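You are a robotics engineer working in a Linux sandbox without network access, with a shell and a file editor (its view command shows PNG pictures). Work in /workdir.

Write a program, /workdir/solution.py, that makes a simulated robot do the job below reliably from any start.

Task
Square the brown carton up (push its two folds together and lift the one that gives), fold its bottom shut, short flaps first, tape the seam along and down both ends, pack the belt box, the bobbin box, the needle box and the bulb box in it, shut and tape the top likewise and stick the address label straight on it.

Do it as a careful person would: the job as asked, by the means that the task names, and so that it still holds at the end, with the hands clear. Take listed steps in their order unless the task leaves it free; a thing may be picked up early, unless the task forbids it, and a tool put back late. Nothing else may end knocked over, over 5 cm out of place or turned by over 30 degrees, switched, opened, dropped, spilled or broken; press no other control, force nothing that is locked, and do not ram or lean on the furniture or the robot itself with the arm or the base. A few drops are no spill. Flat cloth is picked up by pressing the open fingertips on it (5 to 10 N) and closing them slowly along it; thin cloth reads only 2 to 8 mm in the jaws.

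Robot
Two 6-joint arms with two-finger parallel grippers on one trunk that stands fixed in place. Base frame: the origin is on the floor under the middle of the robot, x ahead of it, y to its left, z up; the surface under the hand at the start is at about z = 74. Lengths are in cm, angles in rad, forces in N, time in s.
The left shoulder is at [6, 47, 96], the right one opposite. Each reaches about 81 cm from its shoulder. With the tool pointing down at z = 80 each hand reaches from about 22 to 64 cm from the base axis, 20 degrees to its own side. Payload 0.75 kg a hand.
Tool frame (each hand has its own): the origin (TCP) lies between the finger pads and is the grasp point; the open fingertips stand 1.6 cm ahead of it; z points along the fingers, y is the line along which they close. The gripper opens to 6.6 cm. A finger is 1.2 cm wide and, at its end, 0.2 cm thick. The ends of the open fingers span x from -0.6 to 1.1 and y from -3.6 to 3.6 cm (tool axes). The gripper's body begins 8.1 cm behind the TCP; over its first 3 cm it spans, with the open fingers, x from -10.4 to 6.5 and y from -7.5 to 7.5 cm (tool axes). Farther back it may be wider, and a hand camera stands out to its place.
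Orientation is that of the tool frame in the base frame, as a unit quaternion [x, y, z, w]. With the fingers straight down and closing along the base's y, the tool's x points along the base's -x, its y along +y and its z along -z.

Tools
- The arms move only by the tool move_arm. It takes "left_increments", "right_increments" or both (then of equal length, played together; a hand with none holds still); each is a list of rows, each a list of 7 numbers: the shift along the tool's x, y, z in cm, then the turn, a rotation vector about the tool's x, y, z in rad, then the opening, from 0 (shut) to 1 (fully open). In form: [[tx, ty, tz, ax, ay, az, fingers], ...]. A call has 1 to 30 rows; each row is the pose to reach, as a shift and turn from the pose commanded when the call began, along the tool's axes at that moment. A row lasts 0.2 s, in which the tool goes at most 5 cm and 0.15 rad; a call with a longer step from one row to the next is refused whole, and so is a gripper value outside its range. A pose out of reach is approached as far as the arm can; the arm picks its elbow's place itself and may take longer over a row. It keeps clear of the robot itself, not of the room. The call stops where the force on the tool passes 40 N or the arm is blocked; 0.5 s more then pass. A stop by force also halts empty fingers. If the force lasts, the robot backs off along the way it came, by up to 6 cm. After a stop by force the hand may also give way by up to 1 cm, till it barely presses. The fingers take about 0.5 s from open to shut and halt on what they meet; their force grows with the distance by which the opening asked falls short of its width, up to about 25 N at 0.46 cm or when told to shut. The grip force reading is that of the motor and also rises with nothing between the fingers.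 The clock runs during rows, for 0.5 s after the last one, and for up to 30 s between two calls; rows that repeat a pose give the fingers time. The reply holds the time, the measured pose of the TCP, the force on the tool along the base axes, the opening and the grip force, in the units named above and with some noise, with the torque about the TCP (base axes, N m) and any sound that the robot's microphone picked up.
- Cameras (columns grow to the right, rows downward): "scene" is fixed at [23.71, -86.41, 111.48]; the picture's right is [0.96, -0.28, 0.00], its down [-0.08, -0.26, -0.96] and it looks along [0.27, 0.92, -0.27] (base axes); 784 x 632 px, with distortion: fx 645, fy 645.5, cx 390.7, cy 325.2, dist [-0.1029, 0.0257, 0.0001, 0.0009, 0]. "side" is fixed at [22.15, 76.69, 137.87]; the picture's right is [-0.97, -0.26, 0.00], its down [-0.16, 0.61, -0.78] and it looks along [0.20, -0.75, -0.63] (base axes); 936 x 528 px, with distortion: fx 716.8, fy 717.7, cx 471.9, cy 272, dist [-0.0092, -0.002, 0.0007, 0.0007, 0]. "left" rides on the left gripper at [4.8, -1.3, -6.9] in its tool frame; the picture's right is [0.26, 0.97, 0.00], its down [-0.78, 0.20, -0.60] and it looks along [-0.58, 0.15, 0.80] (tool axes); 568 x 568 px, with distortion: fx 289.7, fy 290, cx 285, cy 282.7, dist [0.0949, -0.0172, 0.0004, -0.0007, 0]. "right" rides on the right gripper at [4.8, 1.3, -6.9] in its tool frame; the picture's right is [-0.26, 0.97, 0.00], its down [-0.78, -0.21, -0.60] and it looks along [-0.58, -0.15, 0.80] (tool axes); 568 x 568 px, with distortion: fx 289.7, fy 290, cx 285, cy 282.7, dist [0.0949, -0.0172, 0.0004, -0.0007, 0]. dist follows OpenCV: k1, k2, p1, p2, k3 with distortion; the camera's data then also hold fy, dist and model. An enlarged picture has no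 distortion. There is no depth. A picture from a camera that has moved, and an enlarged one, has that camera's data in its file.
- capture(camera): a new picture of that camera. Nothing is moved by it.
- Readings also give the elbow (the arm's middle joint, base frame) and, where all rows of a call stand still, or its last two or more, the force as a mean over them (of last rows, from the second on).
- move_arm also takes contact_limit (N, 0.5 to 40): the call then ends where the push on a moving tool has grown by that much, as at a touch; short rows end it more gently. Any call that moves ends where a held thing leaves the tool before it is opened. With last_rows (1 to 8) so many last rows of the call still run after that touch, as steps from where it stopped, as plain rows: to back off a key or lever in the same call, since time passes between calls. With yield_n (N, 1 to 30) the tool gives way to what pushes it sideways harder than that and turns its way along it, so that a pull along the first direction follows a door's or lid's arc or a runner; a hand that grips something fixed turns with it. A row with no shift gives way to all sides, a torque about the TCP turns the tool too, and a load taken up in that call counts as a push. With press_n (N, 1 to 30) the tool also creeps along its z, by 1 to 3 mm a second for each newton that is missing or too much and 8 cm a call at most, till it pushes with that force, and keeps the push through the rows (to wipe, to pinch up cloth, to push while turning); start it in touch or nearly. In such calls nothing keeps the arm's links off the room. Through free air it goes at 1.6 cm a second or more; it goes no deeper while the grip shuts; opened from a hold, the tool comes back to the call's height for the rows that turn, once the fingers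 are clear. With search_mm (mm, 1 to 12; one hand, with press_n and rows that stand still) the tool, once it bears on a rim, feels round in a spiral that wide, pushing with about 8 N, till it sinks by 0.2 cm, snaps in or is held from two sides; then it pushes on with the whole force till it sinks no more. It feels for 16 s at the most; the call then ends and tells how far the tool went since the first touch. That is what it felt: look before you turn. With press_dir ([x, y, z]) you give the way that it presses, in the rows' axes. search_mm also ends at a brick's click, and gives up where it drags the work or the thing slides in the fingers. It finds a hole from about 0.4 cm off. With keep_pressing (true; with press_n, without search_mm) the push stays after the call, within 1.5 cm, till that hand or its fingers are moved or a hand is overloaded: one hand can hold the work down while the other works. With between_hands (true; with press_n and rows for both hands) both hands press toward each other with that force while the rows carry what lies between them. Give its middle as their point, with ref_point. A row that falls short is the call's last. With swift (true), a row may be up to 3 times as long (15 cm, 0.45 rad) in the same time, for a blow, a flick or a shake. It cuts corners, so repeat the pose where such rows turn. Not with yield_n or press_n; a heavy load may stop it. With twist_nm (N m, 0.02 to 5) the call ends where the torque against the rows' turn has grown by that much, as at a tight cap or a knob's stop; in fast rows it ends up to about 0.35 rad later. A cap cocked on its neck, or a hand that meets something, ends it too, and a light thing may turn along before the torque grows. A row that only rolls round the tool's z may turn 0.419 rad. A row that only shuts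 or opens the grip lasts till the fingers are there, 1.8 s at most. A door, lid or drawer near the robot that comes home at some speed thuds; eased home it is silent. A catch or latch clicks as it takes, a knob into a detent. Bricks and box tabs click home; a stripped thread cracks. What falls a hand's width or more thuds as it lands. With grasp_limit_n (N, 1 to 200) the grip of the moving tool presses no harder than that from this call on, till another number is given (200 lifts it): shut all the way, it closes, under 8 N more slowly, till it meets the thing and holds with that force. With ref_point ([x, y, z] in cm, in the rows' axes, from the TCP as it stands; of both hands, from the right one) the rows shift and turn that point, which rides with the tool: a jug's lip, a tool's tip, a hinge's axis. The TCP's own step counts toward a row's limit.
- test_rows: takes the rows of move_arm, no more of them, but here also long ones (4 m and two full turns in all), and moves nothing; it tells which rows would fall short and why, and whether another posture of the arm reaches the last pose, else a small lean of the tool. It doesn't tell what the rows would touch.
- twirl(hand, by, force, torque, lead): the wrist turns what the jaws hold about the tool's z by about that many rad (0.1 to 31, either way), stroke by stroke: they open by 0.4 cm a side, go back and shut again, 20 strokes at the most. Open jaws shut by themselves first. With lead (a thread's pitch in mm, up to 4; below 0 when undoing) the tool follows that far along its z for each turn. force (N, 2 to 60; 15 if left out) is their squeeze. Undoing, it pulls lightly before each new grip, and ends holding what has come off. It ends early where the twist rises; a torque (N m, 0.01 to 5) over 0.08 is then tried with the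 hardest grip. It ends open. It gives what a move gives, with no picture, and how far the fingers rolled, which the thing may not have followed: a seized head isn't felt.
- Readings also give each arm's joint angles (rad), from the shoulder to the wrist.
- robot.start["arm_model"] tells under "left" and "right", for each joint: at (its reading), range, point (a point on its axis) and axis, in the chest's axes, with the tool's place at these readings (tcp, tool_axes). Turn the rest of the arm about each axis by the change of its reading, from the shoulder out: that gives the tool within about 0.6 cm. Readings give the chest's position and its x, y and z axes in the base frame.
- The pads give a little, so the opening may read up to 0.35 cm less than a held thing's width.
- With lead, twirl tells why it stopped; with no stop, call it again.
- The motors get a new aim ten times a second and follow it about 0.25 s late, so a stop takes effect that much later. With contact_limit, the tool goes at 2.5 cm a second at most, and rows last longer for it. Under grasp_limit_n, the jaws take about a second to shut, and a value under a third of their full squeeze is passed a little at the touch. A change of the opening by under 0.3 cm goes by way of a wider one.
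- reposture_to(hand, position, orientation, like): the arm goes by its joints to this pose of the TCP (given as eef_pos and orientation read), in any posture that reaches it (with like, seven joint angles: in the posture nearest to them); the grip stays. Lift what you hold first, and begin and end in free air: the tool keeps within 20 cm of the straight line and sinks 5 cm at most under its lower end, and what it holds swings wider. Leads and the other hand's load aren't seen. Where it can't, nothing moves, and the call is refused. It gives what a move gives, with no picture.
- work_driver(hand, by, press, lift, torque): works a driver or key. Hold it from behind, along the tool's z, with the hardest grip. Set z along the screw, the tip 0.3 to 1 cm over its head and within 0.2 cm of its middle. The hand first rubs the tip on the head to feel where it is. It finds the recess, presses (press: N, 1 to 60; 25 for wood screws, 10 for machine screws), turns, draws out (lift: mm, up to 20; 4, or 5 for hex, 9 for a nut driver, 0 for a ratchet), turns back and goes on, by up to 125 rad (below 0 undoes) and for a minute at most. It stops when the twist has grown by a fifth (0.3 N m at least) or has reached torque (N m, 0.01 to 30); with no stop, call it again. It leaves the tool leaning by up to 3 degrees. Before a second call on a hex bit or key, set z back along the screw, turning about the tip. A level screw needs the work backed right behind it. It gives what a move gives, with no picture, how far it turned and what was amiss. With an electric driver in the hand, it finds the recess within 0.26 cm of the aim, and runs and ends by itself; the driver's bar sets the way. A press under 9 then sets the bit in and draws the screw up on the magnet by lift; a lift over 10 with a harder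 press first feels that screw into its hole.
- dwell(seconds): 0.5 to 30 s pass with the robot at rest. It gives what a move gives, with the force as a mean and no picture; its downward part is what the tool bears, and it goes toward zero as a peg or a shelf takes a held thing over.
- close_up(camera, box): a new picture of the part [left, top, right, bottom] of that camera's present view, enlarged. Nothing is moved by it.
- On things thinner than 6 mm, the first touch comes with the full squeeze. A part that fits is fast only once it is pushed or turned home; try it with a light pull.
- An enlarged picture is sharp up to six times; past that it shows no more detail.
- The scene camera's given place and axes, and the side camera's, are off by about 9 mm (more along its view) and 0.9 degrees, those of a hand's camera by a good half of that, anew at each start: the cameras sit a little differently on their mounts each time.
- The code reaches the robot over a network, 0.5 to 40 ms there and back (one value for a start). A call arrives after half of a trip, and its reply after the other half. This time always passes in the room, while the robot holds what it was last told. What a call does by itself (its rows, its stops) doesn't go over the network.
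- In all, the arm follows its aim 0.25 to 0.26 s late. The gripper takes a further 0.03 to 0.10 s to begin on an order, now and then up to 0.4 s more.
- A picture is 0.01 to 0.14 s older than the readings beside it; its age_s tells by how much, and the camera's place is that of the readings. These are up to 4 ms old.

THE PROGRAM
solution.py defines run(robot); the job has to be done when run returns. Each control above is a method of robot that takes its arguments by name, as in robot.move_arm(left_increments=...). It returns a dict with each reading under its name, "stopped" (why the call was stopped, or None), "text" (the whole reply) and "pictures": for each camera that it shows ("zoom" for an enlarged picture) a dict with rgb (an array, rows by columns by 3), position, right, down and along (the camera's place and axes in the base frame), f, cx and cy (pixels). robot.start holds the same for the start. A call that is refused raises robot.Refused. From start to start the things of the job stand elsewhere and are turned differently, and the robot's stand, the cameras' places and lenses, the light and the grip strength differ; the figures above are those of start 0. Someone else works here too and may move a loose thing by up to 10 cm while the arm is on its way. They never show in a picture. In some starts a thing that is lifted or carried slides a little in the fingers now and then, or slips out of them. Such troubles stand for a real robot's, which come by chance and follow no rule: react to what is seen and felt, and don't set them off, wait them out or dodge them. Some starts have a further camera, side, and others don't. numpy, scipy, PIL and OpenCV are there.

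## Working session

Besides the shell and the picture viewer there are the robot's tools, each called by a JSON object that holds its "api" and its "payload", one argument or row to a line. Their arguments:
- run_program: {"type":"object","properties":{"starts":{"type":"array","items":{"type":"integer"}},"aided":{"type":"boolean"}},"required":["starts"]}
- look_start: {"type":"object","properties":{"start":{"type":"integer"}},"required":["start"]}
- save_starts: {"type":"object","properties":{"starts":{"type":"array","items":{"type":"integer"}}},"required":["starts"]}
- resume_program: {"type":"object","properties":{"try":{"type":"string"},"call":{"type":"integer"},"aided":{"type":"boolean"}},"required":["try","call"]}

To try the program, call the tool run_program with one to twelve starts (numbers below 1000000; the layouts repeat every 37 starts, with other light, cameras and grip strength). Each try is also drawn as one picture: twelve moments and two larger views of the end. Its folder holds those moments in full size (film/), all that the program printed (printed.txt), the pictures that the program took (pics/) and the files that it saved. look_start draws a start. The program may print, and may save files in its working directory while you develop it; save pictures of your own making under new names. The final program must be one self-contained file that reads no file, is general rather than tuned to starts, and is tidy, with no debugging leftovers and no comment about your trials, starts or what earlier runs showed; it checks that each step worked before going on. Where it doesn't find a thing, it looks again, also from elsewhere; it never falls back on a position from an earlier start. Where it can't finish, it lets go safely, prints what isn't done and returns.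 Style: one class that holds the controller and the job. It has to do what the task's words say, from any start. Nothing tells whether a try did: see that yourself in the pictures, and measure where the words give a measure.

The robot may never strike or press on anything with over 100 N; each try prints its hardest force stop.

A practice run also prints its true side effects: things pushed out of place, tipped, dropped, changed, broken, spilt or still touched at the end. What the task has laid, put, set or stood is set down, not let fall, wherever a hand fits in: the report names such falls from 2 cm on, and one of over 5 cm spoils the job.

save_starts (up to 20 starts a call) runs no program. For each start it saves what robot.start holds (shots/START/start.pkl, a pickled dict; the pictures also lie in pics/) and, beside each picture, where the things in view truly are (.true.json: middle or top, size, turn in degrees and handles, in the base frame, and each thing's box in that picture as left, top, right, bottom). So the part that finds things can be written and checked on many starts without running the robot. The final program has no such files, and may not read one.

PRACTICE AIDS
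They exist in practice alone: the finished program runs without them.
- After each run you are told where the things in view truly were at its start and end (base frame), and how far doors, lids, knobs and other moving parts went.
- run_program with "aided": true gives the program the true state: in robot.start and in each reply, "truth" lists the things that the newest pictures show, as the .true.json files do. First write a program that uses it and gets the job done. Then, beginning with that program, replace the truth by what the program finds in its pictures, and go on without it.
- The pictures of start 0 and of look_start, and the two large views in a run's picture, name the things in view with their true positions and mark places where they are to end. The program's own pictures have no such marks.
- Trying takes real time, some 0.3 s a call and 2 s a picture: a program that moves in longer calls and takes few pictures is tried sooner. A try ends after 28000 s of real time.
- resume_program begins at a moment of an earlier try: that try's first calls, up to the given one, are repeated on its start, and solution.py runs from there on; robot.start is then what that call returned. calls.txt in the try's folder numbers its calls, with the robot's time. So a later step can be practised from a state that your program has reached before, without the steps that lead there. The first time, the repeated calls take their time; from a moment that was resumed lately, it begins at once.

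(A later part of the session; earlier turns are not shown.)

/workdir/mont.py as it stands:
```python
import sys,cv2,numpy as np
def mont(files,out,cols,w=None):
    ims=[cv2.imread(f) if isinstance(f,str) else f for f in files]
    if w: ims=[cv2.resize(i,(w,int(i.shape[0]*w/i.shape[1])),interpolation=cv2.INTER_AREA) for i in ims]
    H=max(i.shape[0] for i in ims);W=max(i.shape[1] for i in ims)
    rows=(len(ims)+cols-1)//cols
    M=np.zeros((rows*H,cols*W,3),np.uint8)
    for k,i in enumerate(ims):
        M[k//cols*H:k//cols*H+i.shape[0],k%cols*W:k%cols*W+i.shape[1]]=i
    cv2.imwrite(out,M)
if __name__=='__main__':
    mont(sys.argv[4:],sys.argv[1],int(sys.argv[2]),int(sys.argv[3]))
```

```bash
cd /workdir && sed -n 790,1132p lib/job.py
```

```text
        if not self.has_gun():
            return
        places = [self.gun_home @ T for T in nearby([-1, 0, 0], (-1.5, 0, 1.5), (-1.5, 0, 1.5), np.arange(-15, 16, 3))]
        G = self.best(places, lambda G: self.rate(RIGHT, self.lowering_way(G), ("arm", "gun", "table"), opening=0.8, load=NO_LOAD), enough=0.3)[0]
        way = self.lowering_way(G)
        self.travel(RIGHT, way[0], pace=0.6, margin=1)
        self.settle(RIGHT)
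        self.mark("over its place")
        self.move(right=way[1:-1], speed=5, hold=1)
        self.mark("laid")
        self.release(right=0.8)
        self.gun_out = False
        self.move(right=way[-1])
        self.find_gun([self.look(RIGHT)], np.r_[G[:2, 3], heading(G)], (6, 6, 20))

    def check_tape(self):
        """Looks at both ends and along the seam: everywhere the colour must differ from that of the board beside it."""
        def blueness(view, F, along, across):
            uv = project(view, apply(F, np.array(grid(along + np.linspace(-0.5, 0.5, 5), across, (0,)))[:, :3]))
            red, _, blue = view["rgb"][tuple(uv[sample(view["hidden"], uv, 1, 0) == 0].round().astype(int).T[::-1])].T
            return np.median(blue / (red + 1.0)) if len(red) > 10 else np.nan

        self.park(LEFT)
        K = self.find_standing()
        faces = [(h, K @ pose([OWN[h] * END, 0, TOP - 2.7], axes(X * OWN[h], Y)), (-1.3, 1.3)) for h in (RIGHT, LEFT)]
        for h, F, bare in faces + [(LEFT, K @ pose(Z * TOP), np.linspace(-9.7, 9.7, 7))]:
            views = []
            while len(bare):
                if len(views) == 3:
                    self.say("bare", h, F[2, 2].round(), np.array(bare))
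                    raise Stuck("a stretch of the seam is bare")
                views.append(self.look_from(h, apply(F, [np.mean(bare), 0, 0]), 29, views, F[:3, 2]))
                bare = [spot for spot in bare if not abs(blueness(views[-1], F, spot, np.linspace(-1.3, 1.3, 6))
                                                         - blueness(views[-1], F, spot, np.r_[-6:-3.9:0.5, 4:6.1:0.5])) > 0.08]

    # ---- turning over and packing

    def carrying_way(self, K, goal):
        """The poses of the carton's middle on its way just over the table, each with the angle by which it has turned over."""
        start, end = (shift(T, Z * (CLASP - T[2, 3])) for T in (K, goal))
        return [(T, 0) for T in (start, *(shift(blend(start, end, s), Z * 1.8) for s in np.linspace(0, 1, 5)), shift(end, -Z * 0.3))]

    def turning_way(self, K, goal, height, sense, lag=0):
        """The like from upside down to upright."""
        start, end = (shift(T, Z * (CLASP - T[2, 3])) for T in (K, goal))
        high = frame([np.clip(goal[0, 3], 35.5, 40), goal[1, 3]], 180, height)
        steps = ([(start, 0)] + [(blend(shift(start, Z * 3), high, s), 0) for s in (0, 0.33, 0.67)] + [(high, a) for a in range(0, 180, 15)]
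                 + [(T, 180 + lag) for T in (high, blend(high, shift(end, Z * 3), 0.5), shift(end, Z * 3), shift(end, -Z * 0.3))])
        return [(T @ pose(np.zeros(3), rot(Y * rad(a * sense))), a) for T, a in steps]

    def clasp_slant(self, h, steps, slants=(0, 12, 24, 34)):
        """The slant at which a hand has most room from beside a long wall to it and along with the carton, and that room."""
        def way(slant):
            return [on_wall(h, T, a, slant, gap) for (T, a), gap in [(steps[0], 2.5), *((step, 0) for step in steps), (steps[-1], 2.5)]]

        return self.best(slants, lambda slant: self.rate(h, way(slant), ("arm", "carton"), opening=float(h == LEFT)), enough=1.2)

    def clasped_parts(self):
        return placed(pose(Z * (self.level - CLASP)), standing_carton(90, self.upper, self.feet))

    def clasp_ratings(self, steps):
        """How to rate an option for which steps(option) gives the clasped carton's poses."""
        parts = self.clasped_parts()
        return (*[lambda option, h=h: self.clasp_slant(h, steps(option))[1] for h in HANDS],
                lambda option: min(self.room_for(placed(T, parts)) for T, _ in steps(option)[1:]) - 0.5)

    def clasp(self, steps):
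        """Takes the carton between the open left and the shut right fingers; steps(K) gives its way from K on."""
        def choose(h, K):
            way = steps(K)
            slant, room = self.clasp_slant(h, way)
            return [inv(K) @ on_wall(h, *way[0], slant, 2.5)], room

        K = self.line_up(self.carton(), choose, self.find_standing, {LEFT: 1.0, RIGHT: 0.0})[0]
        way = steps(K)
        self.slants = {h: self.clasp_slant(h, way)[0] for h in HANDS}
        for force in (0, 8):
            self.bear(way[:1], force)
        self.mark("clasped")
        return K, way

    def bear(self, steps, force):
        """Leads the clasped carton on, with the hands pressing toward each other."""
        self.move(**{h: [self.push(h, on_wall(h, T, a, self.slants[h]), T[:3, 1] * OWN[h] * force) for T, a in steps] for h in HANDS}, hold=1)

    def unclasp(self, way, goal):
        for force in (7, 0):
            self.bear(way[-1:], force)
        self.mark("down")
        self.move(**{h: [shift(on_wall(h, *way[-1], self.slants[h], 2.5), Z * z) for z in (0, 3)] for h in HANDS})
        self.find_standing(goal)

    def carry(self, goal):
        """Moves the carton when its short flaps cannot be pinched any more."""
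        way = self.clasp(lambda K: self.carrying_way(K, goal))[1]
        self.bear(way[1:-1], 14 if self.feet else 9)
        self.unclasp(way, goal)

    def packing_place(self, places=None):
        """Where the left hand can reach both the boxes and the inside of the upright carton, and its room there."""
        places = places or [shift(T, Z * UPRIGHT) for T in nearby([36, -2, 185], np.arange(-6, 5, 2), np.arange(-10, 11, 2), np.arange(-20, 31, 10))]
        spread, grips = standing_carton(90, (0, SPREAD), 90), {name: self.box_grips(name) for name in BOXES}
        goal, room = self.best(places, lambda K: self.room_for(placed(K, spread)) - 0.5,
                               *[lambda K, name=name: self.box_ways(name, K, grips[name], spread)[1] + 0.55 for name in BOXES],
                               *[lambda K, h=h: min(self.slide_way(h, K, K)[1], self.spread_way(h, K)[1]) for h in HANDS], enough=1.0)
        self.say("pack at", goal[:2, 3], heading(goal), room)
        return goal, room

    def sight_turn(self, T):
        """By how many degrees the clasped carton is turned past the pose T."""
        view, parts = self.look("scene"), self.clasped_parts()
        fits = [fit_outline([view], lambda x: placed(T @ pose(x[:3], rot(rad(x[3:]))), parts), [0, 0, 0, 0, angle, 0], [1, 1, 1, 4, 20, 4], "brown")
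                for angle in (0, -30, 30, -60, 60)]
        return max(fits, key=lambda fit: fit[1][0] @ [2, -1])[0][4]

    def turn_over(self):
        """Brings the carton to where the hands have room, lifts it between them and turns it upright."""
        ends = [self.packing_place()[0], *(frame(xy, 180, UPRIGHT) for xy in ((36, -2), (37, -6), (37, 2)))]
        turns = [(end, height, sense) for end in ends for height in (91, 94) for sense in (1, -1)]

        def plan(K):
            return self.best(turns, *self.clasp_ratings(lambda turn: self.turning_way(K, *turn)), enough=0.9)

        K = self.carton()
        if plan(K)[1] < 0.7:
            places = nearby([36.5, -6, 168], np.arange(-3, 4, 1.5), np.arange(-6, 7, 3), np.arange(-16, 17, 8))
            self.carry(self.best([shift(T, Z * self.level) for T in places], *self.clasp_ratings(lambda T: self.carrying_way(K, T)),
                                 lambda T: plan(T @ frame((0, 0), -5))[1], enough=0.9)[0])
        K, way = self.clasp(lambda K: self.turning_way(K, *plan(K)[0]))
        goal, height, sense = plan(K)[0]
        self.say("turn", goal[:2, 3], height, sense, self.slants)
        self.bear(way[1:5], 9)
        self.bear(way[4:-3], 14)
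        self.mark("turned")
        lag, upright = 0, way[-4][0]
        for attempt in range(2):
            behind = -sense * self.sight_turn(upright)
            self.say("behind", behind)
            if abs(behind) < 12:
                break
            ways = {more: self.turning_way(K, goal, height, sense, more) for more in lag + behind * np.array([1, 0.7, 0.4, 0])}
            lag = self.best(ways, lambda more: self.clasp_slant(LEFT, ways[more][-4:], [self.slants[LEFT]])[1], enough=0.3)[0]
            way = ways[lag]
            self.bear(way[-4:-3], 14)
            self.mark("caught up")
        self.bear(way[-3:-1], 14)
        self.level, self.feet, self.upper = UPRIGHT, 90, (0, 0)
        self.unclasp(way, goal)

    def spread_way(self, h, K):
        steps = [(25, 4), (25, 0), (0, 0), (-25, 0), (-50, 0), (-75, 0), (-45, 0), (-15, 0), (-10, 6)]
        ways = [[tip(apply(flap(LONG, -OWN[h], angle), [0, -0.5, 5.5]) + Z * z, lean(90 * OWN[h] + turn, pitch)) for angle, z in steps]
                for pitch in (55, 62) for turn in (0, 15, -15)]
        return self.pick_way(h, K, ways, ignore=("arm", "carton"), opening=0)

    def spread_flaps(self):
        """Moves the carton to where it can be packed, and bends both long flaps outward to make room for the hand."""
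        goal, room = self.packing_place()
        if self.packing_place([self.carton()])[1] < room - 0.5:
            self.slide(goal)
        for attempt in range(3):
            K, ways = self.line_up(self.carton(), self.spread_way, self.find_standing, {LEFT: 0.7, RIGHT: 0.7})
            ways = {h: list(K @ np.array(way)) for h, way in ways.items()}
            self.move(**{h: ways[h][0] for h in HANDS}, grip={LEFT: 0, RIGHT: 0}, hold=1)
            self.move(**{h: ways[h][1:6] for h in HANDS}, hold=10)
            self.mark("spread")
            self.move(**{h: ways[h][6:] for h in HANDS})
            self.expect_flaps(0, SPREAD)
            self.park(RIGHT)
            self.move(grip={LEFT: 1.0})
            self.find_standing()
            if self.places["carton"][[5, 7]].max() < SPREAD + 10:
                return
        raise Stuck("the carton's flaps do not stay spread")

    def box_grips(self, name):
        """The grips that have room at a box, each with its way down to it."""
        height, x = BOXES[name][1][2], self.places[name]
        B = frame(x[:2], x[2], TRAY_FLOOR + height / 2)
        grips = [tip([offset, 0, height / 2 - 1.25], lean(0, pitch)) for offset in (0, 0.8, 1.6, -0.8) for pitch in (76, 70, 64, 83, 90)]
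        options = [(grip, [shift(B @ frame((0, 0), turn) @ grip, Z * z) for z in (6, 3, 0)]) for grip in grips for turn in (0, 180, 172, 188)]
        return [option for option in options if self.rate_pick(name, option[1], self.around(np.eye(4), {})) > -1.5]

    def rate_pick(self, name, way, solids):
        return self.rate(LEFT, way, ("arm", name), opening=(BOXES[name][1][1] + 1.6) / FULL_GAP, touch=("tray", "table"), solids=solids)

    def box_ways(self, name, K, grips, carton=None):
        """A grip, the way down to a box and the way down to its slot in the carton."""
        (width, height), (slot, floor) = BOXES[name][1][1:], SLOTS[name]
        solids = self.solids if carton is None else self.around(K, carton)
        seat = pose([slot, 0, floor + height / 2 - UPRIGHT], rot(-Y * rad(7) * np.sign(slot)) @ rot(Z * np.pi / 2))
        options = ((grip, pick, [K @ shift(seat @ grip, [0, side, z]) for z in np.linspace(TABLE + 19.5 - floor, 0, 7)])
                   for side in (0, 0.6, 1.2) for grip, pick in grips)
        return self.best(options, lambda o: self.rate(LEFT, o[2], ("arm", *BOXES), opening=(width + 0.8) / FULL_GAP, solids=solids),
                         lambda o: self.rate_pick(name, o[1], solids), enough=0.8)

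    def pack_box(self, name):
        length, width = BOXES[name][1][:2]

        def find():
            return self.find_box(name, self.glances(LEFT), self.places[name], (12, 12, 30))

        def choose(_, B):
            option, room = self.box_ways(name, self.carton(), self.box_grips(name))
            if option is None:
                raise Stuck("the hand has no room at it")
            return list(inv(B) @ np.array(option[1])), room

        self.line_up(find(), choose, find, {LEFT: 1.0})
        (grip, pick, place), room = self.box_ways(name, self.carton(), self.box_grips(name))
        self.say(name, "room", room, self.places[name])
        self.travel(LEFT, pick[0], margin=1)
        self.move(left=pick[1], grip={LEFT: min((width + 1.6) / FULL_GAP, 1)})
        self.creep(LEFT, blend(pick[1], pick[2], 0.6), pick[2])
        self.move(grip={LEFT: 0}, hold=4, grasp_limit_n=14)
        self.mark("gripped", [LEFT])
        self.lift(name, width, left=pick[::-1])
        self.forget(name)
        self.load[LEFT] = np.c_[apply(inv(grip), np.outer((-1, 0, 1), X * (length - width) / 2)), np.full(3, width / 2 + 0.3)]
        self.move(left=pick[0])
        self.travel(LEFT, place[0], margin=1.5)
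        self.confirm_carton()
        self.settle(LEFT)
        self.move(left=place[1:-1])
        self.creep(LEFT, blend(place[-2], place[-1], 0.6))
        self.move(left=self.push(LEFT, place[-1], -2 * Z), speed=3, hold=1)
        if self.gap(LEFT) < width - 0.8:
            raise Stuck("it slipped from the jaws")
        self.release(left=(width + 0.6) / FULL_GAP)
        self.move(left=place[-2::-1], speed=12)
        self.move(grip={LEFT: 1.0})
        self.boxes("up")

    def confirm_carton(self):
        """Looks from afar whether the carton still stands where it was measured."""
        K, place, solids = self.carton(), self.places["carton"], self.solids
        if span(K, self.find_standing(hands=(RIGHT,)), 2, 0.14) > 1:
            raise Stuck("the carton has been moved")
        self.places["carton"], self.solids = place, solids

    def check_box(self, name):
        """Looks for a box's colour inside the carton."""
        K, views = self.find_standing(), [self.look(LEFT)]
        while (colour_map(views[-1], BOXES[name][0]) * silhouette(views[-1], [apply(K, CUBE * [*HALF, HINGE[SHORT]])])).sum() < 700:
            if len(views) == 3:
                raise Stuck("it is not there")
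            views.append(self.look_from(LEFT, K[:3, 3], 24, views))

    # ---- the label

    def peel_way(self, L, grip, solids=None):
        """From before the label's overhang to it, and up and back with it."""
        ways = [[label_at(BITE - LABEL[0] / 2 + ahead, z, pitch) @ grip for ahead, z in ((-4, 1), (-2.2, 0), (0, 0), (0, 0.8), (-1.5, 3), (-4, 11))]
                for pitch in (32, 38, 26, 44)]
        return self.pick_way(RIGHT, L, ways, 1.0, touch=("feeder",), opening=0.5, solids=solids)

    def label_way(self, K, grip, solids=None):
        """The way that lands the label's free end on the carton first, and then draws the fingers out from under it."""
        free = LABEL[0] - BITE
        steps = [(LABEL[0] / 2 - free * np.cos(a), free * np.sin(a) + z) for a, z in zip(rad([43, 43, 36, 24, 12, 7]), (3, 0, 0, 0, 0, 0))]
        ways = [[K @ LABEL_SPOT @ label_at(*step, pitch) @ grip for step in steps + [(-6, 1.8), (-8, 2.4), (-8, 6)]] for pitch in (32, 38, 44)]
        return self.pick_way(RIGHT, np.eye(4), ways, 1.0, touch=("carton",), opening=0.2, solids=solids, load=NO_LOAD)

    def label_grip(self, K, solids=None):
        """The grip on the label that leaves the hand most room at both the feeder and the carton, and that room."""
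        L = frame(self.places["address label"][:2], self.places["address label"][2], LABEL_HEIGHT)
        grips = [tip([BITE - LABEL[0] / 2, 0, 0], lean(turn, 0, roll)) for turn in (0, 12, -12, 24, -24, 36, -36) for roll in (90, -90)]
        return self.best(grips, lambda grip: self.peel_way(L, grip, solids)[1], lambda grip: self.label_way(K, grip, solids)[1], enough=1.0)

    def take_label(self):
        """Pinches the label's overhang and draws it off the feeder."""
        self.park(LEFT)
        x = self.places["address label"]
        above = self.look_from(RIGHT, [*x[:2], LABEL_HEIGHT])
        L = self.find_label([above, self.look("scene")], x, (12, 12, 30))
        grip = self.label_grip(self.carton())[0]
        L, ways = self.line_up(L, lambda h, L: self.peel_way(L, grip),
                               lambda: self.find_label([self.look(RIGHT), above], self.places["address label"], (12, 12, 30)), {RIGHT: 0.8})
        way = list(L @ np.array(ways[RIGHT]))
        self.say("label", self.places["address label"], grip[:3, 2])
        self.move(right=way[1], grip={RIGHT: 0.45}, speed=5)
        self.creep(RIGHT, blend(way[1], way[2], 0.6), way[2])
        self.move(right=way[3], grip={RIGHT: 0}, speed=1.5, hold=3, grasp_limit_n=200)
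        self.mark("label pinched")
        self.move(right=way[4:], speed=4)
        self.held = inv(grip)
        self.load[RIGHT] = np.c_[apply(self.held, [(x, y, -1 - x / 4) for x in (-4, 0, 4.5) for y in (-2.8, 2.8)]), np.full(6, 1.5)]
        self.mark("label up")

    def sight_label(self):
        """Measures with the left camera how the label sits in the right jaws."""
        T, views = self.at(RIGHT) @ self.held, []
        for attempt in range(3):
            views.append(self.look_from(LEFT, T[:3, 3], 26, views, T[:3, 2]))
            x, tally = fit_outline(views[-1:], lambda x: placed(T @ frame(x[:2], x[2]), hanging_label(x[3])), [0, 0, 0, 14], [0.7, 0.7, 6, 4],
                                   "white", reaches=(40, 24, 14, 8, 5, 4))
            self.say("label in hand", x, tally)
            if tally[0, 0] > max(0.65 * tally[0, 1], 20):
                self.held = self.held @ frame(x[:2], x[2])
                return
        raise Stuck("the label is not in the jaws")

    def lay_label(self):
        """Lays the label on the carton's top, along the seam; the left hand holds the carton while the right one lets go."""
        self.travel(RIGHT, self.label_way(self.carton(), inv(self.held))[0][0], margin=1.5, pace=0.5)
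        self.sight_label()
        K = self.find_standing()
        self.load[RIGHT] = NO_LOAD
        way = self.label_way(K, inv(self.held))[0]
        self.move(right=way[0], speed=4)
        self.settle(RIGHT)
        self.creep(RIGHT, *way[1:6])
        self.mark("label laid")
        pin = self.best([[beside_seam(K, z, along) for z in (3, 0)] for along in (-2, -5, 1, 3)],
                        lambda way: self.rate(LEFT, way, ("carton",), opening=0))[0]
        self.travel(LEFT, pin[0], opening=0, margin=1)
        self.move(left=self.push(LEFT, pin[1], -12 * Z), speed=5)
        self.release(right=0.18)
        self.move(right=way[6:], speed=3)
        self.mark("label free")
        self.move(left=shift(pin[0], Z * 3))
        self.park(LEFT)

    def press_label(self):
        """Finds the label on the carton and presses it on all over, with the open and with the shut fingers."""
        spot = self.carton() @ LABEL_SPOT
        views = [self.look_from(RIGHT, spot[:3, 3]), self.look("scene")]
        x = self.find("address label", RIGHT, lambda: placed(pose(Z * (spot[2, 3] - LABEL_HEIGHT)), LABEL_SHAPE), "white",
                      np.r_[spot[:2, 3], heading(spot)], (6, 6, 30), views)
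        spot = frame(x[:2], x[2], spot[2, 3])
        self.say("label off by", (inv(self.find_standing() @ LABEL_SPOT) @ spot)[:2, 3], heading(inv(self.carton() @ LABEL_SPOT) @ spot))
        rows = [[tip([along, 0, 1.2], lean(turn, pitch)) for along in np.linspace(-4.6, 4.6, 5)] for pitch in (65, 55, 75, 45) for turn in (0, 180)]
        dabs = spot @ np.array(self.pick_way(RIGHT, spot, rows, touch=("carton",), opening=0.75)[0])
        self.travel(RIGHT, shift(dabs[0], Z * 2), opening=0.75, margin=1.5)
        for opening, row in ((0.75, dabs), (0, dabs[::-1])):
            self.move(grip={RIGHT: opening}, hold=2)
            self.move(right=[P for T in row for P in (T, *(self.push(RIGHT, shift(T, -Z * 1.2), -force * Z) for force in (9, 10)), T)], speed=5)
        self.move(right=shift(dabs[0], Z * 5))
        self.park(RIGHT)
        self.mark("label stuck")

    def say(self, *words):
        print(*words)
```

{"api": "run_program", "payload": {
  "starts": [54,55,56,57,58,59]
}}

```text
start 54: the program ran to its end; ended at 973 s after 586 calls; force stops 0; side effects: none; picture: runs/115_start54/film.png
truly, at the start (base frame, cm): brown carton middle [48.5, -5.5, 74.2], turned -86.0 degrees; belt box middle [55.8, 23.3, 75.9], turned -89.0 degrees; brown carton inside top [44.1, -5.8, 81.8], turned -86.0 degrees; bobbin box middle [47.3, 22.9, 75.8], turned -94.0 degrees; needle box middle [37.4, 27.8, 75.6], turned -3.0 degrees; bulb box middle [37.2, 19.3, 76.1], turned 2.0 degrees; address label middle [73.2, -31.2, 81.5], turned -99.0 degrees; brown carton back bottom flap middle [40.7, -21.0, 75.1], turned to 0.0 degrees (shut 90.0, open 0.0); brown carton front bottom flap middle [39.7, -6.1, 74.2], turned to 0.0 degrees (shut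 90.0, open 0.0); brown carton left bottom flap middle [39.8, -2.6, 74.8], turned to 0.0 degrees (shut 90.0, open 0.0); order tray middle [45.8, 23.4, 74.6], turned -91.0 degrees; brown carton back wall middle [49.6, -20.4, 75.1], turned to 178.0 degrees (shut 90.0, open 0.0); brown carton left wall middle [48.3, -2.0, 74.8], turned to 2.0 degrees (shut 90.0, open 0.0); brown carton back top flap middle [58.4, -19.8, 75.1], turned to 0.0 degrees (shut 90.0, open 0.0); brown carton left top flap middle [56.8, -1.4, 74.8], turned to 0.0 degrees (shut 90.0, open 0.0); brown carton front top flap middle [57.4, -4.9, 74.2], turned to 0.0 degrees (shut 90.0, open 0.0)
truly, at the end (base frame, cm): brown carton middle [34.8, -16.1, 79.2], turned 148.0 degrees; belt box middle [41.0, -13.2, 76.2], turned -122.0 degrees; bobbin box middle [35.3, -9.2, 76.1], turned -121.0 degrees; needle box middle [38.4, -10.1, 78.6], turned -121.0 degrees; bulb box middle [38.3, -9.5, 81.5], turned -122.0 degrees; address label middle [36.9, -12.3, 84.5], turned -121.0 degrees; brown carton front top flap middle [36.8, -12.9, 84.3], turned to 90.6 degrees (shut 90.0, open 0.0); brown carton left top flap middle [45.1, -13.5, 83.5], turned to 95.5 degrees (shut 90.0, open 0.0); red tape gun middle [49.4, -41.3, 76.9], turned -4.0 degrees; brown carton left wall middle [48.3, -15.5, 79.2], turned to 89.4 degrees (shut 90.0, open 0.0); order tray middle [45.8, 23.4, 74.6], turned -91.0 degrees; brown carton right top flap middle [32.6, -5.6, 83.6], turned to 94.5 degrees (shut 90.0, open 0.0); brown carton back top flap middle [40.8, -6.3, 84.3], turned to 90.5 degrees (shut 90.0, open 0.0); brown carton front bottom flap middle [36.8, -12.9, 74.2], turned to 90.0 degrees (shut 90.0, open 0.0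); brown carton left bottom flap middle [45.1, -13.5, 74.5], turned to 89.7 degrees (shut 90.0, open 0.0); brown carton right wall middle [29.4, -3.6, 79.2], turned to 89.4 degrees (shut 90.0, open 0.0)
truly, parts that move: brown carton back bottom flap turns from 90 (shut) to 0 (open) degrees: 0 at the start, -8.6 to 90.7 on the way, 90 at the end; brown carton front bottom flap turns from 90 (shut) to 0 (open) degrees: 0 at the start, -1.5 to 90.7 on the way, 90 at the end; brown carton left bottom flap turns from 90 (shut) to 0 (open) degrees: 0 at the start, -1 to 155.2 on the way, 89.7 at the end; brown carton back wall turns from 90 (shut) to 0 (open) degrees: 178 at the start, 45 to 178 on the way, 90.6 at the end; brown carton left wall turns from 90 (shut) to 0 (open) degrees: 2 at the start, 2 to 135 on the way, 89.4 at the end; brown carton back top flap turns from 90 (shut) to 0 (open) degrees: 0 at the start, -69 to 90.7 on the way, 90.5 at the end; brown carton left top flap turns from 90 (shut) to 0 (open) degrees: 0 at the start, -0.6 to 156.9 on the way, 95.5 at the end; brown carton front top flap turns from 90 (shut) to 0 (open) degrees: 0 at the start, -70.9 to 90.7 on the way, 90.6 at the end
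The carton is packed, taped and labelled.

start 55: the program ran to its end; ended at 1210 s after 680 calls; force stops 0; side effects: none; picture: runs/115_start55/film.png
truly, at the start (base frame, cm): brown carton middle [40.9, 11.7, 74.2], turned -85.0 degrees; belt box middle [47.6, 36.6, 75.9], turned -84.0 degrees; brown carton inside top [36.5, 11.3, 81.8], turned -85.0 degrees; bobbin box middle [39.2, 35.5, 75.8], turned -89.0 degrees; needle box middle [28.9, 39.4, 75.6], turned 2.0 degrees; bulb box middle [29.5, 31.0, 76.1], turned 7.0 degrees; address label middle [58.7, -15.1, 81.5], turned -86.0 degrees; brown carton back bottom flap middle [33.4, -4.0, 75.1], turned to 0.0 degrees (shut 90.0, open 0.0); brown carton front bottom flap middle [32.1, 10.9, 74.2], turned to 0.0 degrees (shut 90.0, open 0.0); brown carton left bottom flap middle [32.1, 14.4, 74.8], turned to 0.0 degrees (shut 90.0, open 0.0); brown carton back wall middle [42.3, -3.2, 75.1], turned to 178.0 degrees (shut 90.0, open 0.0); brown carton left wall middle [40.6, 15.2, 74.8], turned to 2.0 degrees (shut 90.0, open 0.0); brown carton back top flap middle [51.1, -2.4, 75.1], turned to 0.0 degrees (shut 90.0, open 0.0); brown carton front top flap middle [49.8, 12.5, 74.2], turned to 0.0 degrees (shut 90.0, open 0.0); brown carton left top flap middle [49.1, 16.0, 74.8], turned to 0.0 degrees (shut 90.0, open 0.0); order tray middle [37.7, 35.9, 74.6], turned -86.0 degrees
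truly, at the end (base frame, cm): brown carton middle [30.5, -13.0, 79.2], turned 137.0 degrees; belt box middle [37.1, -10.1, 76.1], turned -131.0 degrees; bobbin box middle [32.1, -6.2, 76.1], turned -133.0 degrees; needle box middle [35.6, -7.8, 78.6], turned -132.0 degrees; bulb box middle [35.6, -7.5, 81.5], turned -131.0 degrees; address label middle [33.1, -9.4, 84.5], turned -132.0 degrees; red tape gun middle [41.5, -32.0, 76.9], turned 0.0 degrees; order tray middle [37.7, 35.9, 74.6], turned -86.0 degrees; brown carton left top flap middle [41.0, -12.3, 83.6], turned to 95.0 degrees (shut 90.0, open 0.0); brown carton front top flap middle [33.1, -10.2, 84.3], turned to 90.5 degrees (shut 90.0, open 0.0); folded blue t-shirt middle [37.9, -56.5, 77.1], turned -89.0 degrees; brown carton left wall middle [43.9, -14.8, 79.2], turned to 89.2 degrees (shut 90.0, open 0.0); folded blue t-shirt middle [38.9, -56.1, 75.0], turned -91.0 degrees; brown carton back top flap middle [38.2, -4.3, 84.3], turned to 90.4 degrees (shut 90.0, open 0.0); brown carton left bottom flap middle [41.0, -12.3, 74.5], turned to 89.7 degrees (shut 90.0, open 0.0); brown carton right top flap middle [30.2, -2.2, 83.7], turned to 92.7 degrees (shut 90.0, open 0.0)
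truly, parts that move: brown carton back bottom flap turns from 90 (shut) to 0 (open) degrees: 0 at the start, -3.1 to 90.7 on the way, 90 at the end; brown carton front bottom flap turns from 90 (shut) to 0 (open) degrees: 0 at the start, -1.5 to 90.6 on the way, 90 at the end; brown carton left bottom flap turns from 90 (shut) to 0 (open) degrees: 0 at the start, -2.4 to 154.8 on the way, 89.7 at the end; brown carton back wall turns from 90 (shut) to 0 (open) degrees: 178 at the start, 45 to 178 on the way, 90.8 at the end; brown carton left wall turns from 90 (shut) to 0 (open) degrees: 2 at the start, 2 to 135 on the way, 89.2 at the end; brown carton back top flap turns from 90 (shut) to 0 (open) degrees: 0 at the start, -69 to 90.7 on the way, 90.4 at the end; brown carton front top flap turns from 90 (shut) to 0 (open) degrees: 0 at the start, -70.7 to 90.7 on the way, 90.5 at the end; brown carton left top flap turns from 90 (shut) to 0 (open) degrees: 0 at the start, -0.5 to 156.3 on the way, 95 at the end
Could not check the top's tape: a stretch of the seam is bare.
The carton is packed, taped and labelled.

start 56: the program ran to its end; ended at 1114 s after 657 calls; force stops 0; side effects: none; picture: runs/115_start56/film.png
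truly, at the start (base frame, cm): brown carton middle [43.2, -9.0, 74.2], turned -82.0 degrees; belt box middle [51.6, 18.6, 75.9], turned -88.0 degrees; brown carton inside top [38.8, -9.7, 81.8], turned -82.0 degrees; bobbin box middle [43.1, 18.1, 75.8], turned -93.0 degrees; needle box middle [33.1, 22.9, 75.6], turned -2.0 degrees; bulb box middle [33.1, 14.4, 76.1], turned 3.0 degrees; address label middle [65.7, -36.3, 81.5], turned -92.0 degrees; order tray middle [41.6, 18.6, 74.6], turned -90.0 degrees; brown carton front bottom flap middle [34.4, -10.3, 74.2], turned to 0.0 degrees (shut 90.0, open 0.0); brown carton left bottom flap middle [34.3, -6.7, 74.8], turned to 0.0 degrees (shut 90.0, open 0.0); brown carton back bottom flap middle [36.5, -25.1, 75.1], turned to 0.0 degrees (shut 90.0, open 0.0); brown carton left wall middle [42.7, -5.6, 74.8], turned to 2.0 degrees (shut 90.0, open 0.0); brown carton back wall middle [45.3, -23.9, 75.1], turned to 178.0 degrees (shut 90.0, open 0.0); brown carton right bottom flap middle [37.4, -28.5, 74.4], turned to -0.0 degrees (shut 90.0, open 0.0); brown carton left top flap middle [51.1, -4.4, 74.8], turned to 0.0 degrees (shut 90.0, open 0.0); brown carton right wall middle [45.8, -27.4, 74.4], turned to 2.0 degrees (shut 90.0, open 0.0)
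truly, at the end (base frame, cm): brown carton middle [34.7, -16.7, 79.2], turned 148.0 degrees; belt box middle [41.3, -12.5, 76.2], turned 59.0 degrees; brown carton inside top [38.7, -10.2, 74.8], turned 148.0 degrees; bobbin box middle [35.6, -8.9, 76.1], turned -122.0 degrees; needle box middle [38.5, -10.3, 78.6], turned -122.0 degrees; bulb box middle [38.9, -9.9, 81.5], turned -122.0 degrees; address label middle [36.9, -12.8, 84.5], turned -122.0 degrees; brown carton front top flap middle [36.7, -13.5, 84.3], turned to 90.5 degrees (shut 90.0, open 0.0); brown carton left top flap middle [45.0, -14.1, 83.6], turned to 94.8 degrees (shut 90.0, open 0.0); brown carton left wall middle [48.2, -16.1, 79.2], turned to 89.6 degrees (shut 90.0, open 0.0); brown carton right top flap middle [32.5, -6.3, 83.7], turned to 92.5 degrees (shut 90.0, open 0.0); order tray middle [41.6, 18.6, 74.6], turned -90.0 degrees; brown carton back top flap middle [40.7, -6.9, 84.3], turned to 90.4 degrees (shut 90.0, open 0.0); brown carton front bottom flap middle [36.7, -13.5, 74.2], turned to 90.0 degrees (shut 90.0, open 0.0); red tape gun middle [49.6, -53.8, 76.9], turned -3.0 degrees; brown carton left bottom flap middle [45.0, -14.1, 74.5], turned to 89.7 degrees (shut 90.0, open 0.0)
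truly, parts that move: brown carton front bottom flap turns from 90 (shut) to 0 (open) degrees: 0 at the start, -1.4 to 90.6 on the way, 90 at the end; brown carton left bottom flap turns from 90 (shut) to 0 (open) degrees: 0 at the start, -3.2 to 151.2 on the way, 89.7 at the end; brown carton back bottom flap turns from 90 (shut) to 0 (open) degrees: 0 at the start, -9.8 to 90.6 on the way, 90 at the end; brown carton left wall turns from 90 (shut) to 0 (open) degrees: 2 at the start, 2 to 135 on the way, 89.6 at the end; brown carton back wall turns from 90 (shut) to 0 (open) degrees: 178 at the start, 45 to 178 on the way, 90.4 at the end; brown carton right bottom flap turns from 90 (shut) to 0 (open) degrees: -0 at the start, -3.2 to 154.3 on the way, 89.7 at the end; brown carton left top flap turns from 90 (shut) to 0 (open) degrees: 0 at the start, -1.4 to 156.2 on the way, 94.8 at the end; brown carton right wall turns from 90 (shut) to 0 (open) degrees: 2 at the start, 2 to 135 on the way, 89.6 at the end
Could not pack the bulb box: the carton has been moved.
The carton is packed, taped and labelled.

start 57: the program ran to its end; ended at 1000 s after 598 calls; force stops 0; side effects: none; picture: runs/115_start57/film.png
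truly, at the start (base frame, cm): brown carton middle [44.4, -8.4, 74.2], turned -105.0 degrees; belt box middle [53.8, 17.9, 75.9], turned -86.0 degrees; brown carton inside top [40.1, -7.3, 81.8], turned -105.0 degrees; bobbin box middle [45.3, 17.0, 75.8], turned -91.0 degrees; needle box middle [35.1, 21.3, 75.6], turned 0.0 degrees; bulb box middle [35.5, 12.8, 76.1], turned 5.0 degrees; address label middle [67.6, -35.7, 81.5], turned -91.0 degrees; order tray middle [43.8, 17.5, 74.6], turned -88.0 degrees; brown carton left bottom flap middle [37.1, -2.8, 74.8], turned to 0.0 degrees (shut 90.0, open 0.0); brown carton back bottom flap middle [32.0, -20.6, 75.1], turned to 0.0 degrees (shut 90.0, open 0.0); brown carton front bottom flap middle [35.9, -6.1, 74.2], turned to 0.0 degrees (shut 90.0, open 0.0); brown carton right bottom flap middle [31.5, -24.1, 74.4], turned to -0.0 degrees (shut 90.0, open 0.0); brown carton back wall middle [40.6, -22.9, 75.1], turned to 178.0 degrees (shut 90.0, open 0.0); brown carton left wall middle [45.3, -5.0, 74.8], turned to 2.0 degrees (shut 90.0, open 0.0); brown carton right wall middle [39.7, -26.3, 74.4], turned to 2.0 degrees (shut 90.0, open 0.0); brown carton back top flap middle [49.2, -25.2, 75.1], turned to 0.0 degrees (shut 90.0, open 0.0)
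truly, at the end (base frame, cm): brown carton middle [34.8, -16.7, 79.2], turned 147.0 degrees; belt box middle [41.4, -13.1, 76.2], turned -122.0 degrees; brown carton inside top [38.9, -10.2, 74.8], turned 147.0 degrees; bobbin box middle [35.5, -9.4, 76.1], turned -122.0 degrees; needle box middle [38.4, -10.7, 78.6], turned -122.0 degrees; bulb box middle [38.9, -9.4, 81.5], turned -120.0 degrees; address label middle [37.1, -12.5, 84.5], turned -121.0 degrees; brown carton front top flap middle [36.8, -13.5, 84.3], turned to 90.6 degrees (shut 90.0, open 0.0); brown carton left top flap middle [45.0, -14.2, 83.6], turned to 95.2 degrees (shut 90.0, open 0.0); red tape gun middle [42.4, -51.5, 76.9], turned -20.0 degrees; brown carton left wall middle [48.3, -16.2, 79.2], turned to 89.4 degrees (shut 90.0, open 0.0); brown carton back top flap middle [40.9, -6.9, 84.3], turned to 90.4 degrees (shut 90.0, open 0.0); brown carton right top flap middle [32.6, -6.2, 83.6], turned to 94.8 degrees (shut 90.0, open 0.0); order tray middle [43.8, 17.5, 74.6], turned -88.0 degrees; brown carton front bottom flap middle [36.8, -13.5, 74.2], turned to 90.0 degrees (shut 90.0, open 0.0); brown carton left bottom flap middle [45.0, -14.2, 74.5], turned to 89.7 degrees (shut 90.0, open 0.0)
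truly, parts that move: brown carton left bottom flap turns from 90 (shut) to 0 (open) degrees: 0 at the start, -2 to 154.7 on the way, 89.7 at the end; brown carton back bottom flap turns from 90 (shut) to 0 (open) degrees: 0 at the start, -2 to 90.7 on the way, 90 at the end; brown carton front bottom flap turns from 90 (shut) to 0 (open) degrees: 0 at the start, -1.5 to 90.7 on the way, 90 at the end; brown carton right bottom flap turns from 90 (shut) to 0 (open) degrees: -0 at the start, -2.1 to 155.4 on the way, 89.7 at the end; brown carton back wall turns from 90 (shut) to 0 (open) degrees: 178 at the start, 45 to 178 on the way, 90.6 at the end; brown carton left wall turns from 90 (shut) to 0 (open) degrees: 2 at the start, 2 to 135 on the way, 89.4 at the end; brown carton right wall turns from 90 (shut) to 0 (open) degrees: 2 at the start, 2 to 135 on the way, 89.4 at the end; brown carton back top flap turns from 90 (shut) to 0 (open) degrees: 0 at the start, -87.8 to 90.6 on the way, 90.4 at the end
Could not pack the bulb box: the carton has been moved.
The carton is packed, taped and labelled.

start 58: the program ran to its end; ended at 1011 s after 583 calls; force stops 0; side effects: none; picture: runs/115_start58/film.png
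truly, at the start (base frame, cm): brown carton middle [48.6, 8.5, 74.2], turned -89.0 degrees; belt box middle [59.3, 37.0, 75.9], turned -88.0 degrees; brown carton inside top [44.1, 8.4, 81.8], turned -89.0 degrees; bobbin box middle [50.8, 36.5, 75.8], turned -93.0 degrees; needle box middle [40.9, 41.3, 75.6], turned -2.0 degrees; bulb box middle [40.8, 32.8, 76.1], turned 3.0 degrees; address label middle [69.4, -16.5, 81.5], turned -87.0 degrees; brown carton back bottom flap middle [40.0, -6.6, 75.1], turned to 0.0 degrees (shut 90.0, open 0.0); brown carton front bottom flap middle [39.7, 8.4, 74.2], turned to 0.0 degrees (shut 90.0, open 0.0); brown carton right bottom flap middle [40.4, -10.1, 74.4], turned to -0.0 degrees (shut 90.0, open 0.0); brown carton left bottom flap middle [40.1, 11.9, 74.8], turned to 0.0 degrees (shut 90.0, open 0.0); order tray middle [49.3, 37.0, 74.6], turned -90.0 degrees; brown carton back wall middle [48.9, -6.5, 75.1], turned to 178.0 degrees (shut 90.0, open 0.0); brown carton right wall middle [48.9, -10.0, 74.4], turned to 2.0 degrees (shut 90.0, open 0.0); brown carton left wall middle [48.5, 12.0, 74.8], turned to 2.0 degrees (shut 90.0, open 0.0); brown carton back top flap middle [57.7, -6.3, 75.1], turned to 0.0 degrees (shut 90.0, open 0.0)
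truly, at the end (base frame, cm): brown carton middle [34.9, -17.0, 79.2], turned 147.0 degrees; belt box middle [40.3, -13.7, 76.1], turned -123.0 degrees; brown carton inside top [39.1, -10.6, 74.8], turned 147.0 degrees; bobbin box middle [35.9, -9.6, 76.0], turned 57.0 degrees; needle box middle [38.9, -10.9, 78.6], turned -123.0 degrees; bulb box middle [39.2, -10.4, 81.5], turned 57.0 degrees; address label middle [37.1, -13.1, 84.5], turned -123.0 degrees; brown carton front top flap middle [37.0, -13.8, 84.3], turned to 90.5 degrees (shut 90.0, open 0.0); brown carton left top flap middle [45.2, -14.6, 83.6], turned to 94.5 degrees (shut 90.0, open 0.0); order tray middle [49.3, 37.0, 74.6], turned -90.0 degrees; brown carton left wall middle [48.4, -16.6, 79.2], turned to 89.5 degrees (shut 90.0, open 0.0); brown carton right top flap middle [32.9, -6.5, 83.6], turned to 94.6 degrees (shut 90.0, open 0.0); brown carton back top flap middle [41.1, -7.3, 84.3], turned to 90.4 degrees (shut 90.0, open 0.0); folded blue t-shirt middle [47.9, -56.5, 77.1], turned -89.0 degrees; brown carton front bottom flap middle [37.0, -13.8, 74.2], turned to 90.0 degrees (shut 90.0, open 0.0); folded blue t-shirt middle [48.9, -56.1, 75.0], turned -91.0 degrees
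truly, parts that move: brown carton back bottom flap turns from 90 (shut) to 0 (open) degrees: 0 at the start, -6.9 to 90.9 on the way, 90 at the end; brown carton front bottom flap turns from 90 (shut) to 0 (open) degrees: 0 at the start, -1.4 to 90.7 on the way, 90 at the end; brown carton right bottom flap turns from 90 (shut) to 0 (open) degrees: -0 at the start, -1.9 to 155.6 on the way, 89.7 at the end; brown carton left bottom flap turns from 90 (shut) to 0 (open) degrees: 0 at the start, -1.9 to 154.5 on the way, 89.7 at the end; brown carton back wall turns from 90 (shut) to 0 (open) degrees: 178 at the start, 45 to 178 on the way, 90.5 at the end; brown carton right wall turns from 90 (shut) to 0 (open) degrees: 2 at the start, 2 to 135 on the way, 89.5 at the end; brown carton left wall turns from 90 (shut) to 0 (open) degrees: 2 at the start, 2 to 135 on the way, 89.5 at the end; brown carton back top flap turns from 90 (shut) to 0 (open) degrees: 0 at the start, -69.3 to 90.7 on the way, 90.4 at the end
The carton is packed, taped and labelled.

start 59: the program ran to its end; ended at 1082 s after 612 calls; force stops 0; side effects: none; picture: runs/115_start59/film.png
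truly, at the start (base frame, cm): brown carton middle [47.5, -1.9, 74.2], turned -96.0 degrees; belt box middle [56.7, 25.8, 75.9], turned -91.0 degrees; brown carton inside top [43.1, -1.4, 81.8], turned -96.0 degrees; bobbin box middle [48.1, 25.7, 75.8], turned -96.0 degrees; needle box middle [38.4, 30.8, 75.6], turned -5.0 degrees; bulb box middle [38.0, 22.3, 76.1], turned 0.0 degrees; address label middle [69.9, -26.5, 81.5], turned -79.0 degrees; brown carton back bottom flap middle [37.2, -15.9, 75.1], turned to 0.0 degrees (shut 90.0, open 0.0); brown carton front bottom flap middle [38.7, -1.0, 74.2], turned to 0.0 degrees (shut 90.0, open 0.0); brown carton left bottom flap middle [39.4, 2.5, 74.8], turned to 0.0 degrees (shut 90.0, open 0.0); order tray middle [46.7, 26.2, 74.6], turned -93.0 degrees; brown carton back wall middle [46.0, -16.8, 75.1], turned to 178.0 degrees (shut 90.0, open 0.0); brown carton left wall middle [47.9, 1.6, 74.8], turned to 2.0 degrees (shut 90.0, open 0.0); brown carton back top flap middle [54.9, -17.7, 75.1], turned to 0.0 degrees (shut 90.0, open 0.0); brown carton front top flap middle [56.4, -2.8, 74.2], turned to 0.0 degrees (shut 90.0, open 0.0); brown carton left top flap middle [56.3, 0.8, 74.8], turned to 0.0 degrees (shut 90.0, open 0.0)
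truly, at the end (base frame, cm): brown carton middle [34.1, -17.1, 79.2], turned 148.0 degrees; belt box middle [39.8, -13.8, 76.1], turned 58.0 degrees; brown carton inside top [38.2, -10.6, 74.8], turned 148.0 degrees; bobbin box middle [34.7, -9.8, 76.1], turned -122.0 degrees; needle box middle [38.3, -10.9, 78.6], turned 58.0 degrees; bulb box middle [37.8, -10.7, 81.5], turned -122.0 degrees; address label middle [36.2, -12.9, 84.5], turned -122.0 degrees; brown carton front top flap middle [36.2, -13.9, 84.3], turned to 90.6 degrees (shut 90.0, open 0.0); brown carton left top flap middle [44.5, -14.6, 83.6], turned to 95.4 degrees (shut 90.0, open 0.0); red tape gun middle [49.4, -43.6, 76.9], turned 9.0 degrees; order tray middle [46.7, 26.2, 74.6], turned -93.0 degrees; brown carton left wall middle [47.7, -16.6, 79.2], turned to 89.8 degrees (shut 90.0, open 0.0); brown carton right top flap middle [32.0, -6.7, 83.6], turned to 95.0 degrees (shut 90.0, open 0.0); brown carton back top flap middle [40.3, -7.3, 84.3], turned to 90.6 degrees (shut 90.0, open 0.0); brown carton front bottom flap middle [36.2, -13.9, 74.2], turned to 90.0 degrees (shut 90.0, open 0.0); brown carton left bottom flap middle [44.5, -14.5, 74.5], turned to 89.7 degrees (shut 90.0, open 0.0)
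truly, parts that move: brown carton back bottom flap turns from 90 (shut) to 0 (open) degrees: 0 at the start, -8.4 to 90.7 on the way, 90 at the end; brown carton front bottom flap turns from 90 (shut) to 0 (open) degrees: 0 at the start, -1.5 to 90.7 on the way, 90 at the end; brown carton left bottom flap turns from 90 (shut) to 0 (open) degrees: 0 at the start, -1.9 to 155.2 on the way, 89.7 at the end; brown carton back wall turns from 90 (shut) to 0 (open) degrees: 178 at the start, 45 to 178 on the way, 90.2 at the end; brown carton left wall turns from 90 (shut) to 0 (open) degrees: 2 at the start, 2 to 135 on the way, 89.8 at the end; brown carton back top flap turns from 90 (shut) to 0 (open) degrees: 0 at the start, -67.2 to 90.8 on the way, 90.6 at the end; brown carton front top flap turns from 90 (shut) to 0 (open) degrees: 0 at the start, -70 to 90.8 on the way, 90.6 at the end; brown carton left top flap turns from 90 (shut) to 0 (open) degrees: 0 at the start, -1.3 to 156.5 on the way, 95.4 at the end
The carton is packed, taped and labelled.
```

```bash
cd /workdir && python tmp/ver.py 115 && cp tmp/m.png tmp/m115.png; cat tmp/ver.py; cat tmp/mont.py; sed -n 1,5p runs/115_start57/calls.txt | cut -c1-300; ls runs/115_start57/pics | wc -l
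```

```text
_start54 [('304_', 1, 2), ('568_', 1, 2)]
_start55 [('309_', 2, 2), ('585_', 1, 3), ('656_', 1, 4)]
_start56 [('333_', 1, 2), ('636_', 1, 2)]
_start57 [('291_', 1, 2), ('573_', 1, 2)]
_start58 [('291_', 1, 2), ('560_', 1, 2)]
_start59 [('318_', 1, 2), ('596_', 1, 2)]
"""python tmp/ver.py run [all] : rows = starts; the last tape-check pictures of bottom and top, and the last label picture"""
import sys,glob,re,cv2,numpy as np,json,os
rows=[];W=220
for d in sorted(glob.glob(f'/workdir/runs/{sys.argv[1]}_start*')):
    P=sorted(glob.glob(d+'/pics/*.png'),key=lambda p:int(os.path.basename(p).split('_')[0]))
    s=''.join({'scene':'s','left':'l','right':'r'}.get(os.path.basename(p)[:-4].split('_')[1],'x') for p in P)
    keep=[i for i,c in enumerate(s) if c!='x'];P=[P[i] for i in keep];s=s.replace('x','')
    M=[m for m in re.finditer(r'slr(r{1,3})(l{2,6})',s) if m.start()>28]
    z=lambda i:json.load(open(P[i][:-4]+'.json'))['position'][2]
    gaps=[M[i+1].start()-M[i].end() for i in range(len(M)-1)]
    print(d[-8:],[(os.path.basename(P[m.start()])[:4],len(m[1]),len(m[2])) for m in M])
    ims=[]
    if M:
        b=M[int(np.argmax(gaps))] if gaps else M[0]
        for m in (b,M[-1]): ims+=[P[m.end(1)-1],P[m.start(2)],P[m.end(2)-1]]
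    ims.append(d+'/film/'+sorted(os.listdir(d+'/film'))[-1])
    row=[]
    for p in ims:
        im=cv2.imread(p)
        if 'film' in p: im=im[150:520,200:620] if False else im
        else: im=cv2.convertScaleAbs(np.power(im/255.,.7)*255)
        im=cv2.resize(im,(W,W),interpolation=cv2.INTER_AREA);cv2.putText(im,d.split('start')[1]+' '+os.path.basename(p)[:-4],(3,14),0,.45,(0,255,255),1);row.append(im)
    rows.append(np.hstack(row+[np.zeros((W,W,3),np.uint8)]*(7-len(row))))
cv2.imwrite('/workdir/tmp/m.png',np.vstack(rows))
import sys,cv2,numpy as np
# usage: mont.py cols width files...
cols,w=int(sys.argv[1]),int(sys.argv[2]);ims=[]
for f in sys.argv[3:]:
    i=cv2.imread(f);i=cv2.resize(i,(w,int(i.shape[0]*w/i.shape[1])),interpolation=cv2.INTER_AREA);cv2.putText(i,f.split('/')[-1][:-4],(5,18),0,.55,(0,255,255),2);ims.append(i)
H=max(i.shape[0] for i in ims);M=np.zeros((H*((len(ims)+cols-1)//cols),cols*w,3),np.uint8)
for k,i in enumerate(ims):M[k//cols*H:k//cols*H+i.shape[0],k%cols*w:k%cols*w+w]=i
cv2.imwrite('/workdir/tmp/m.png',M)
1 0.1 s capture
2 2.1 s move_arm
3 3.6 s move_arm
4 6.5 s move_arm
5 6.6 s capture
352
```

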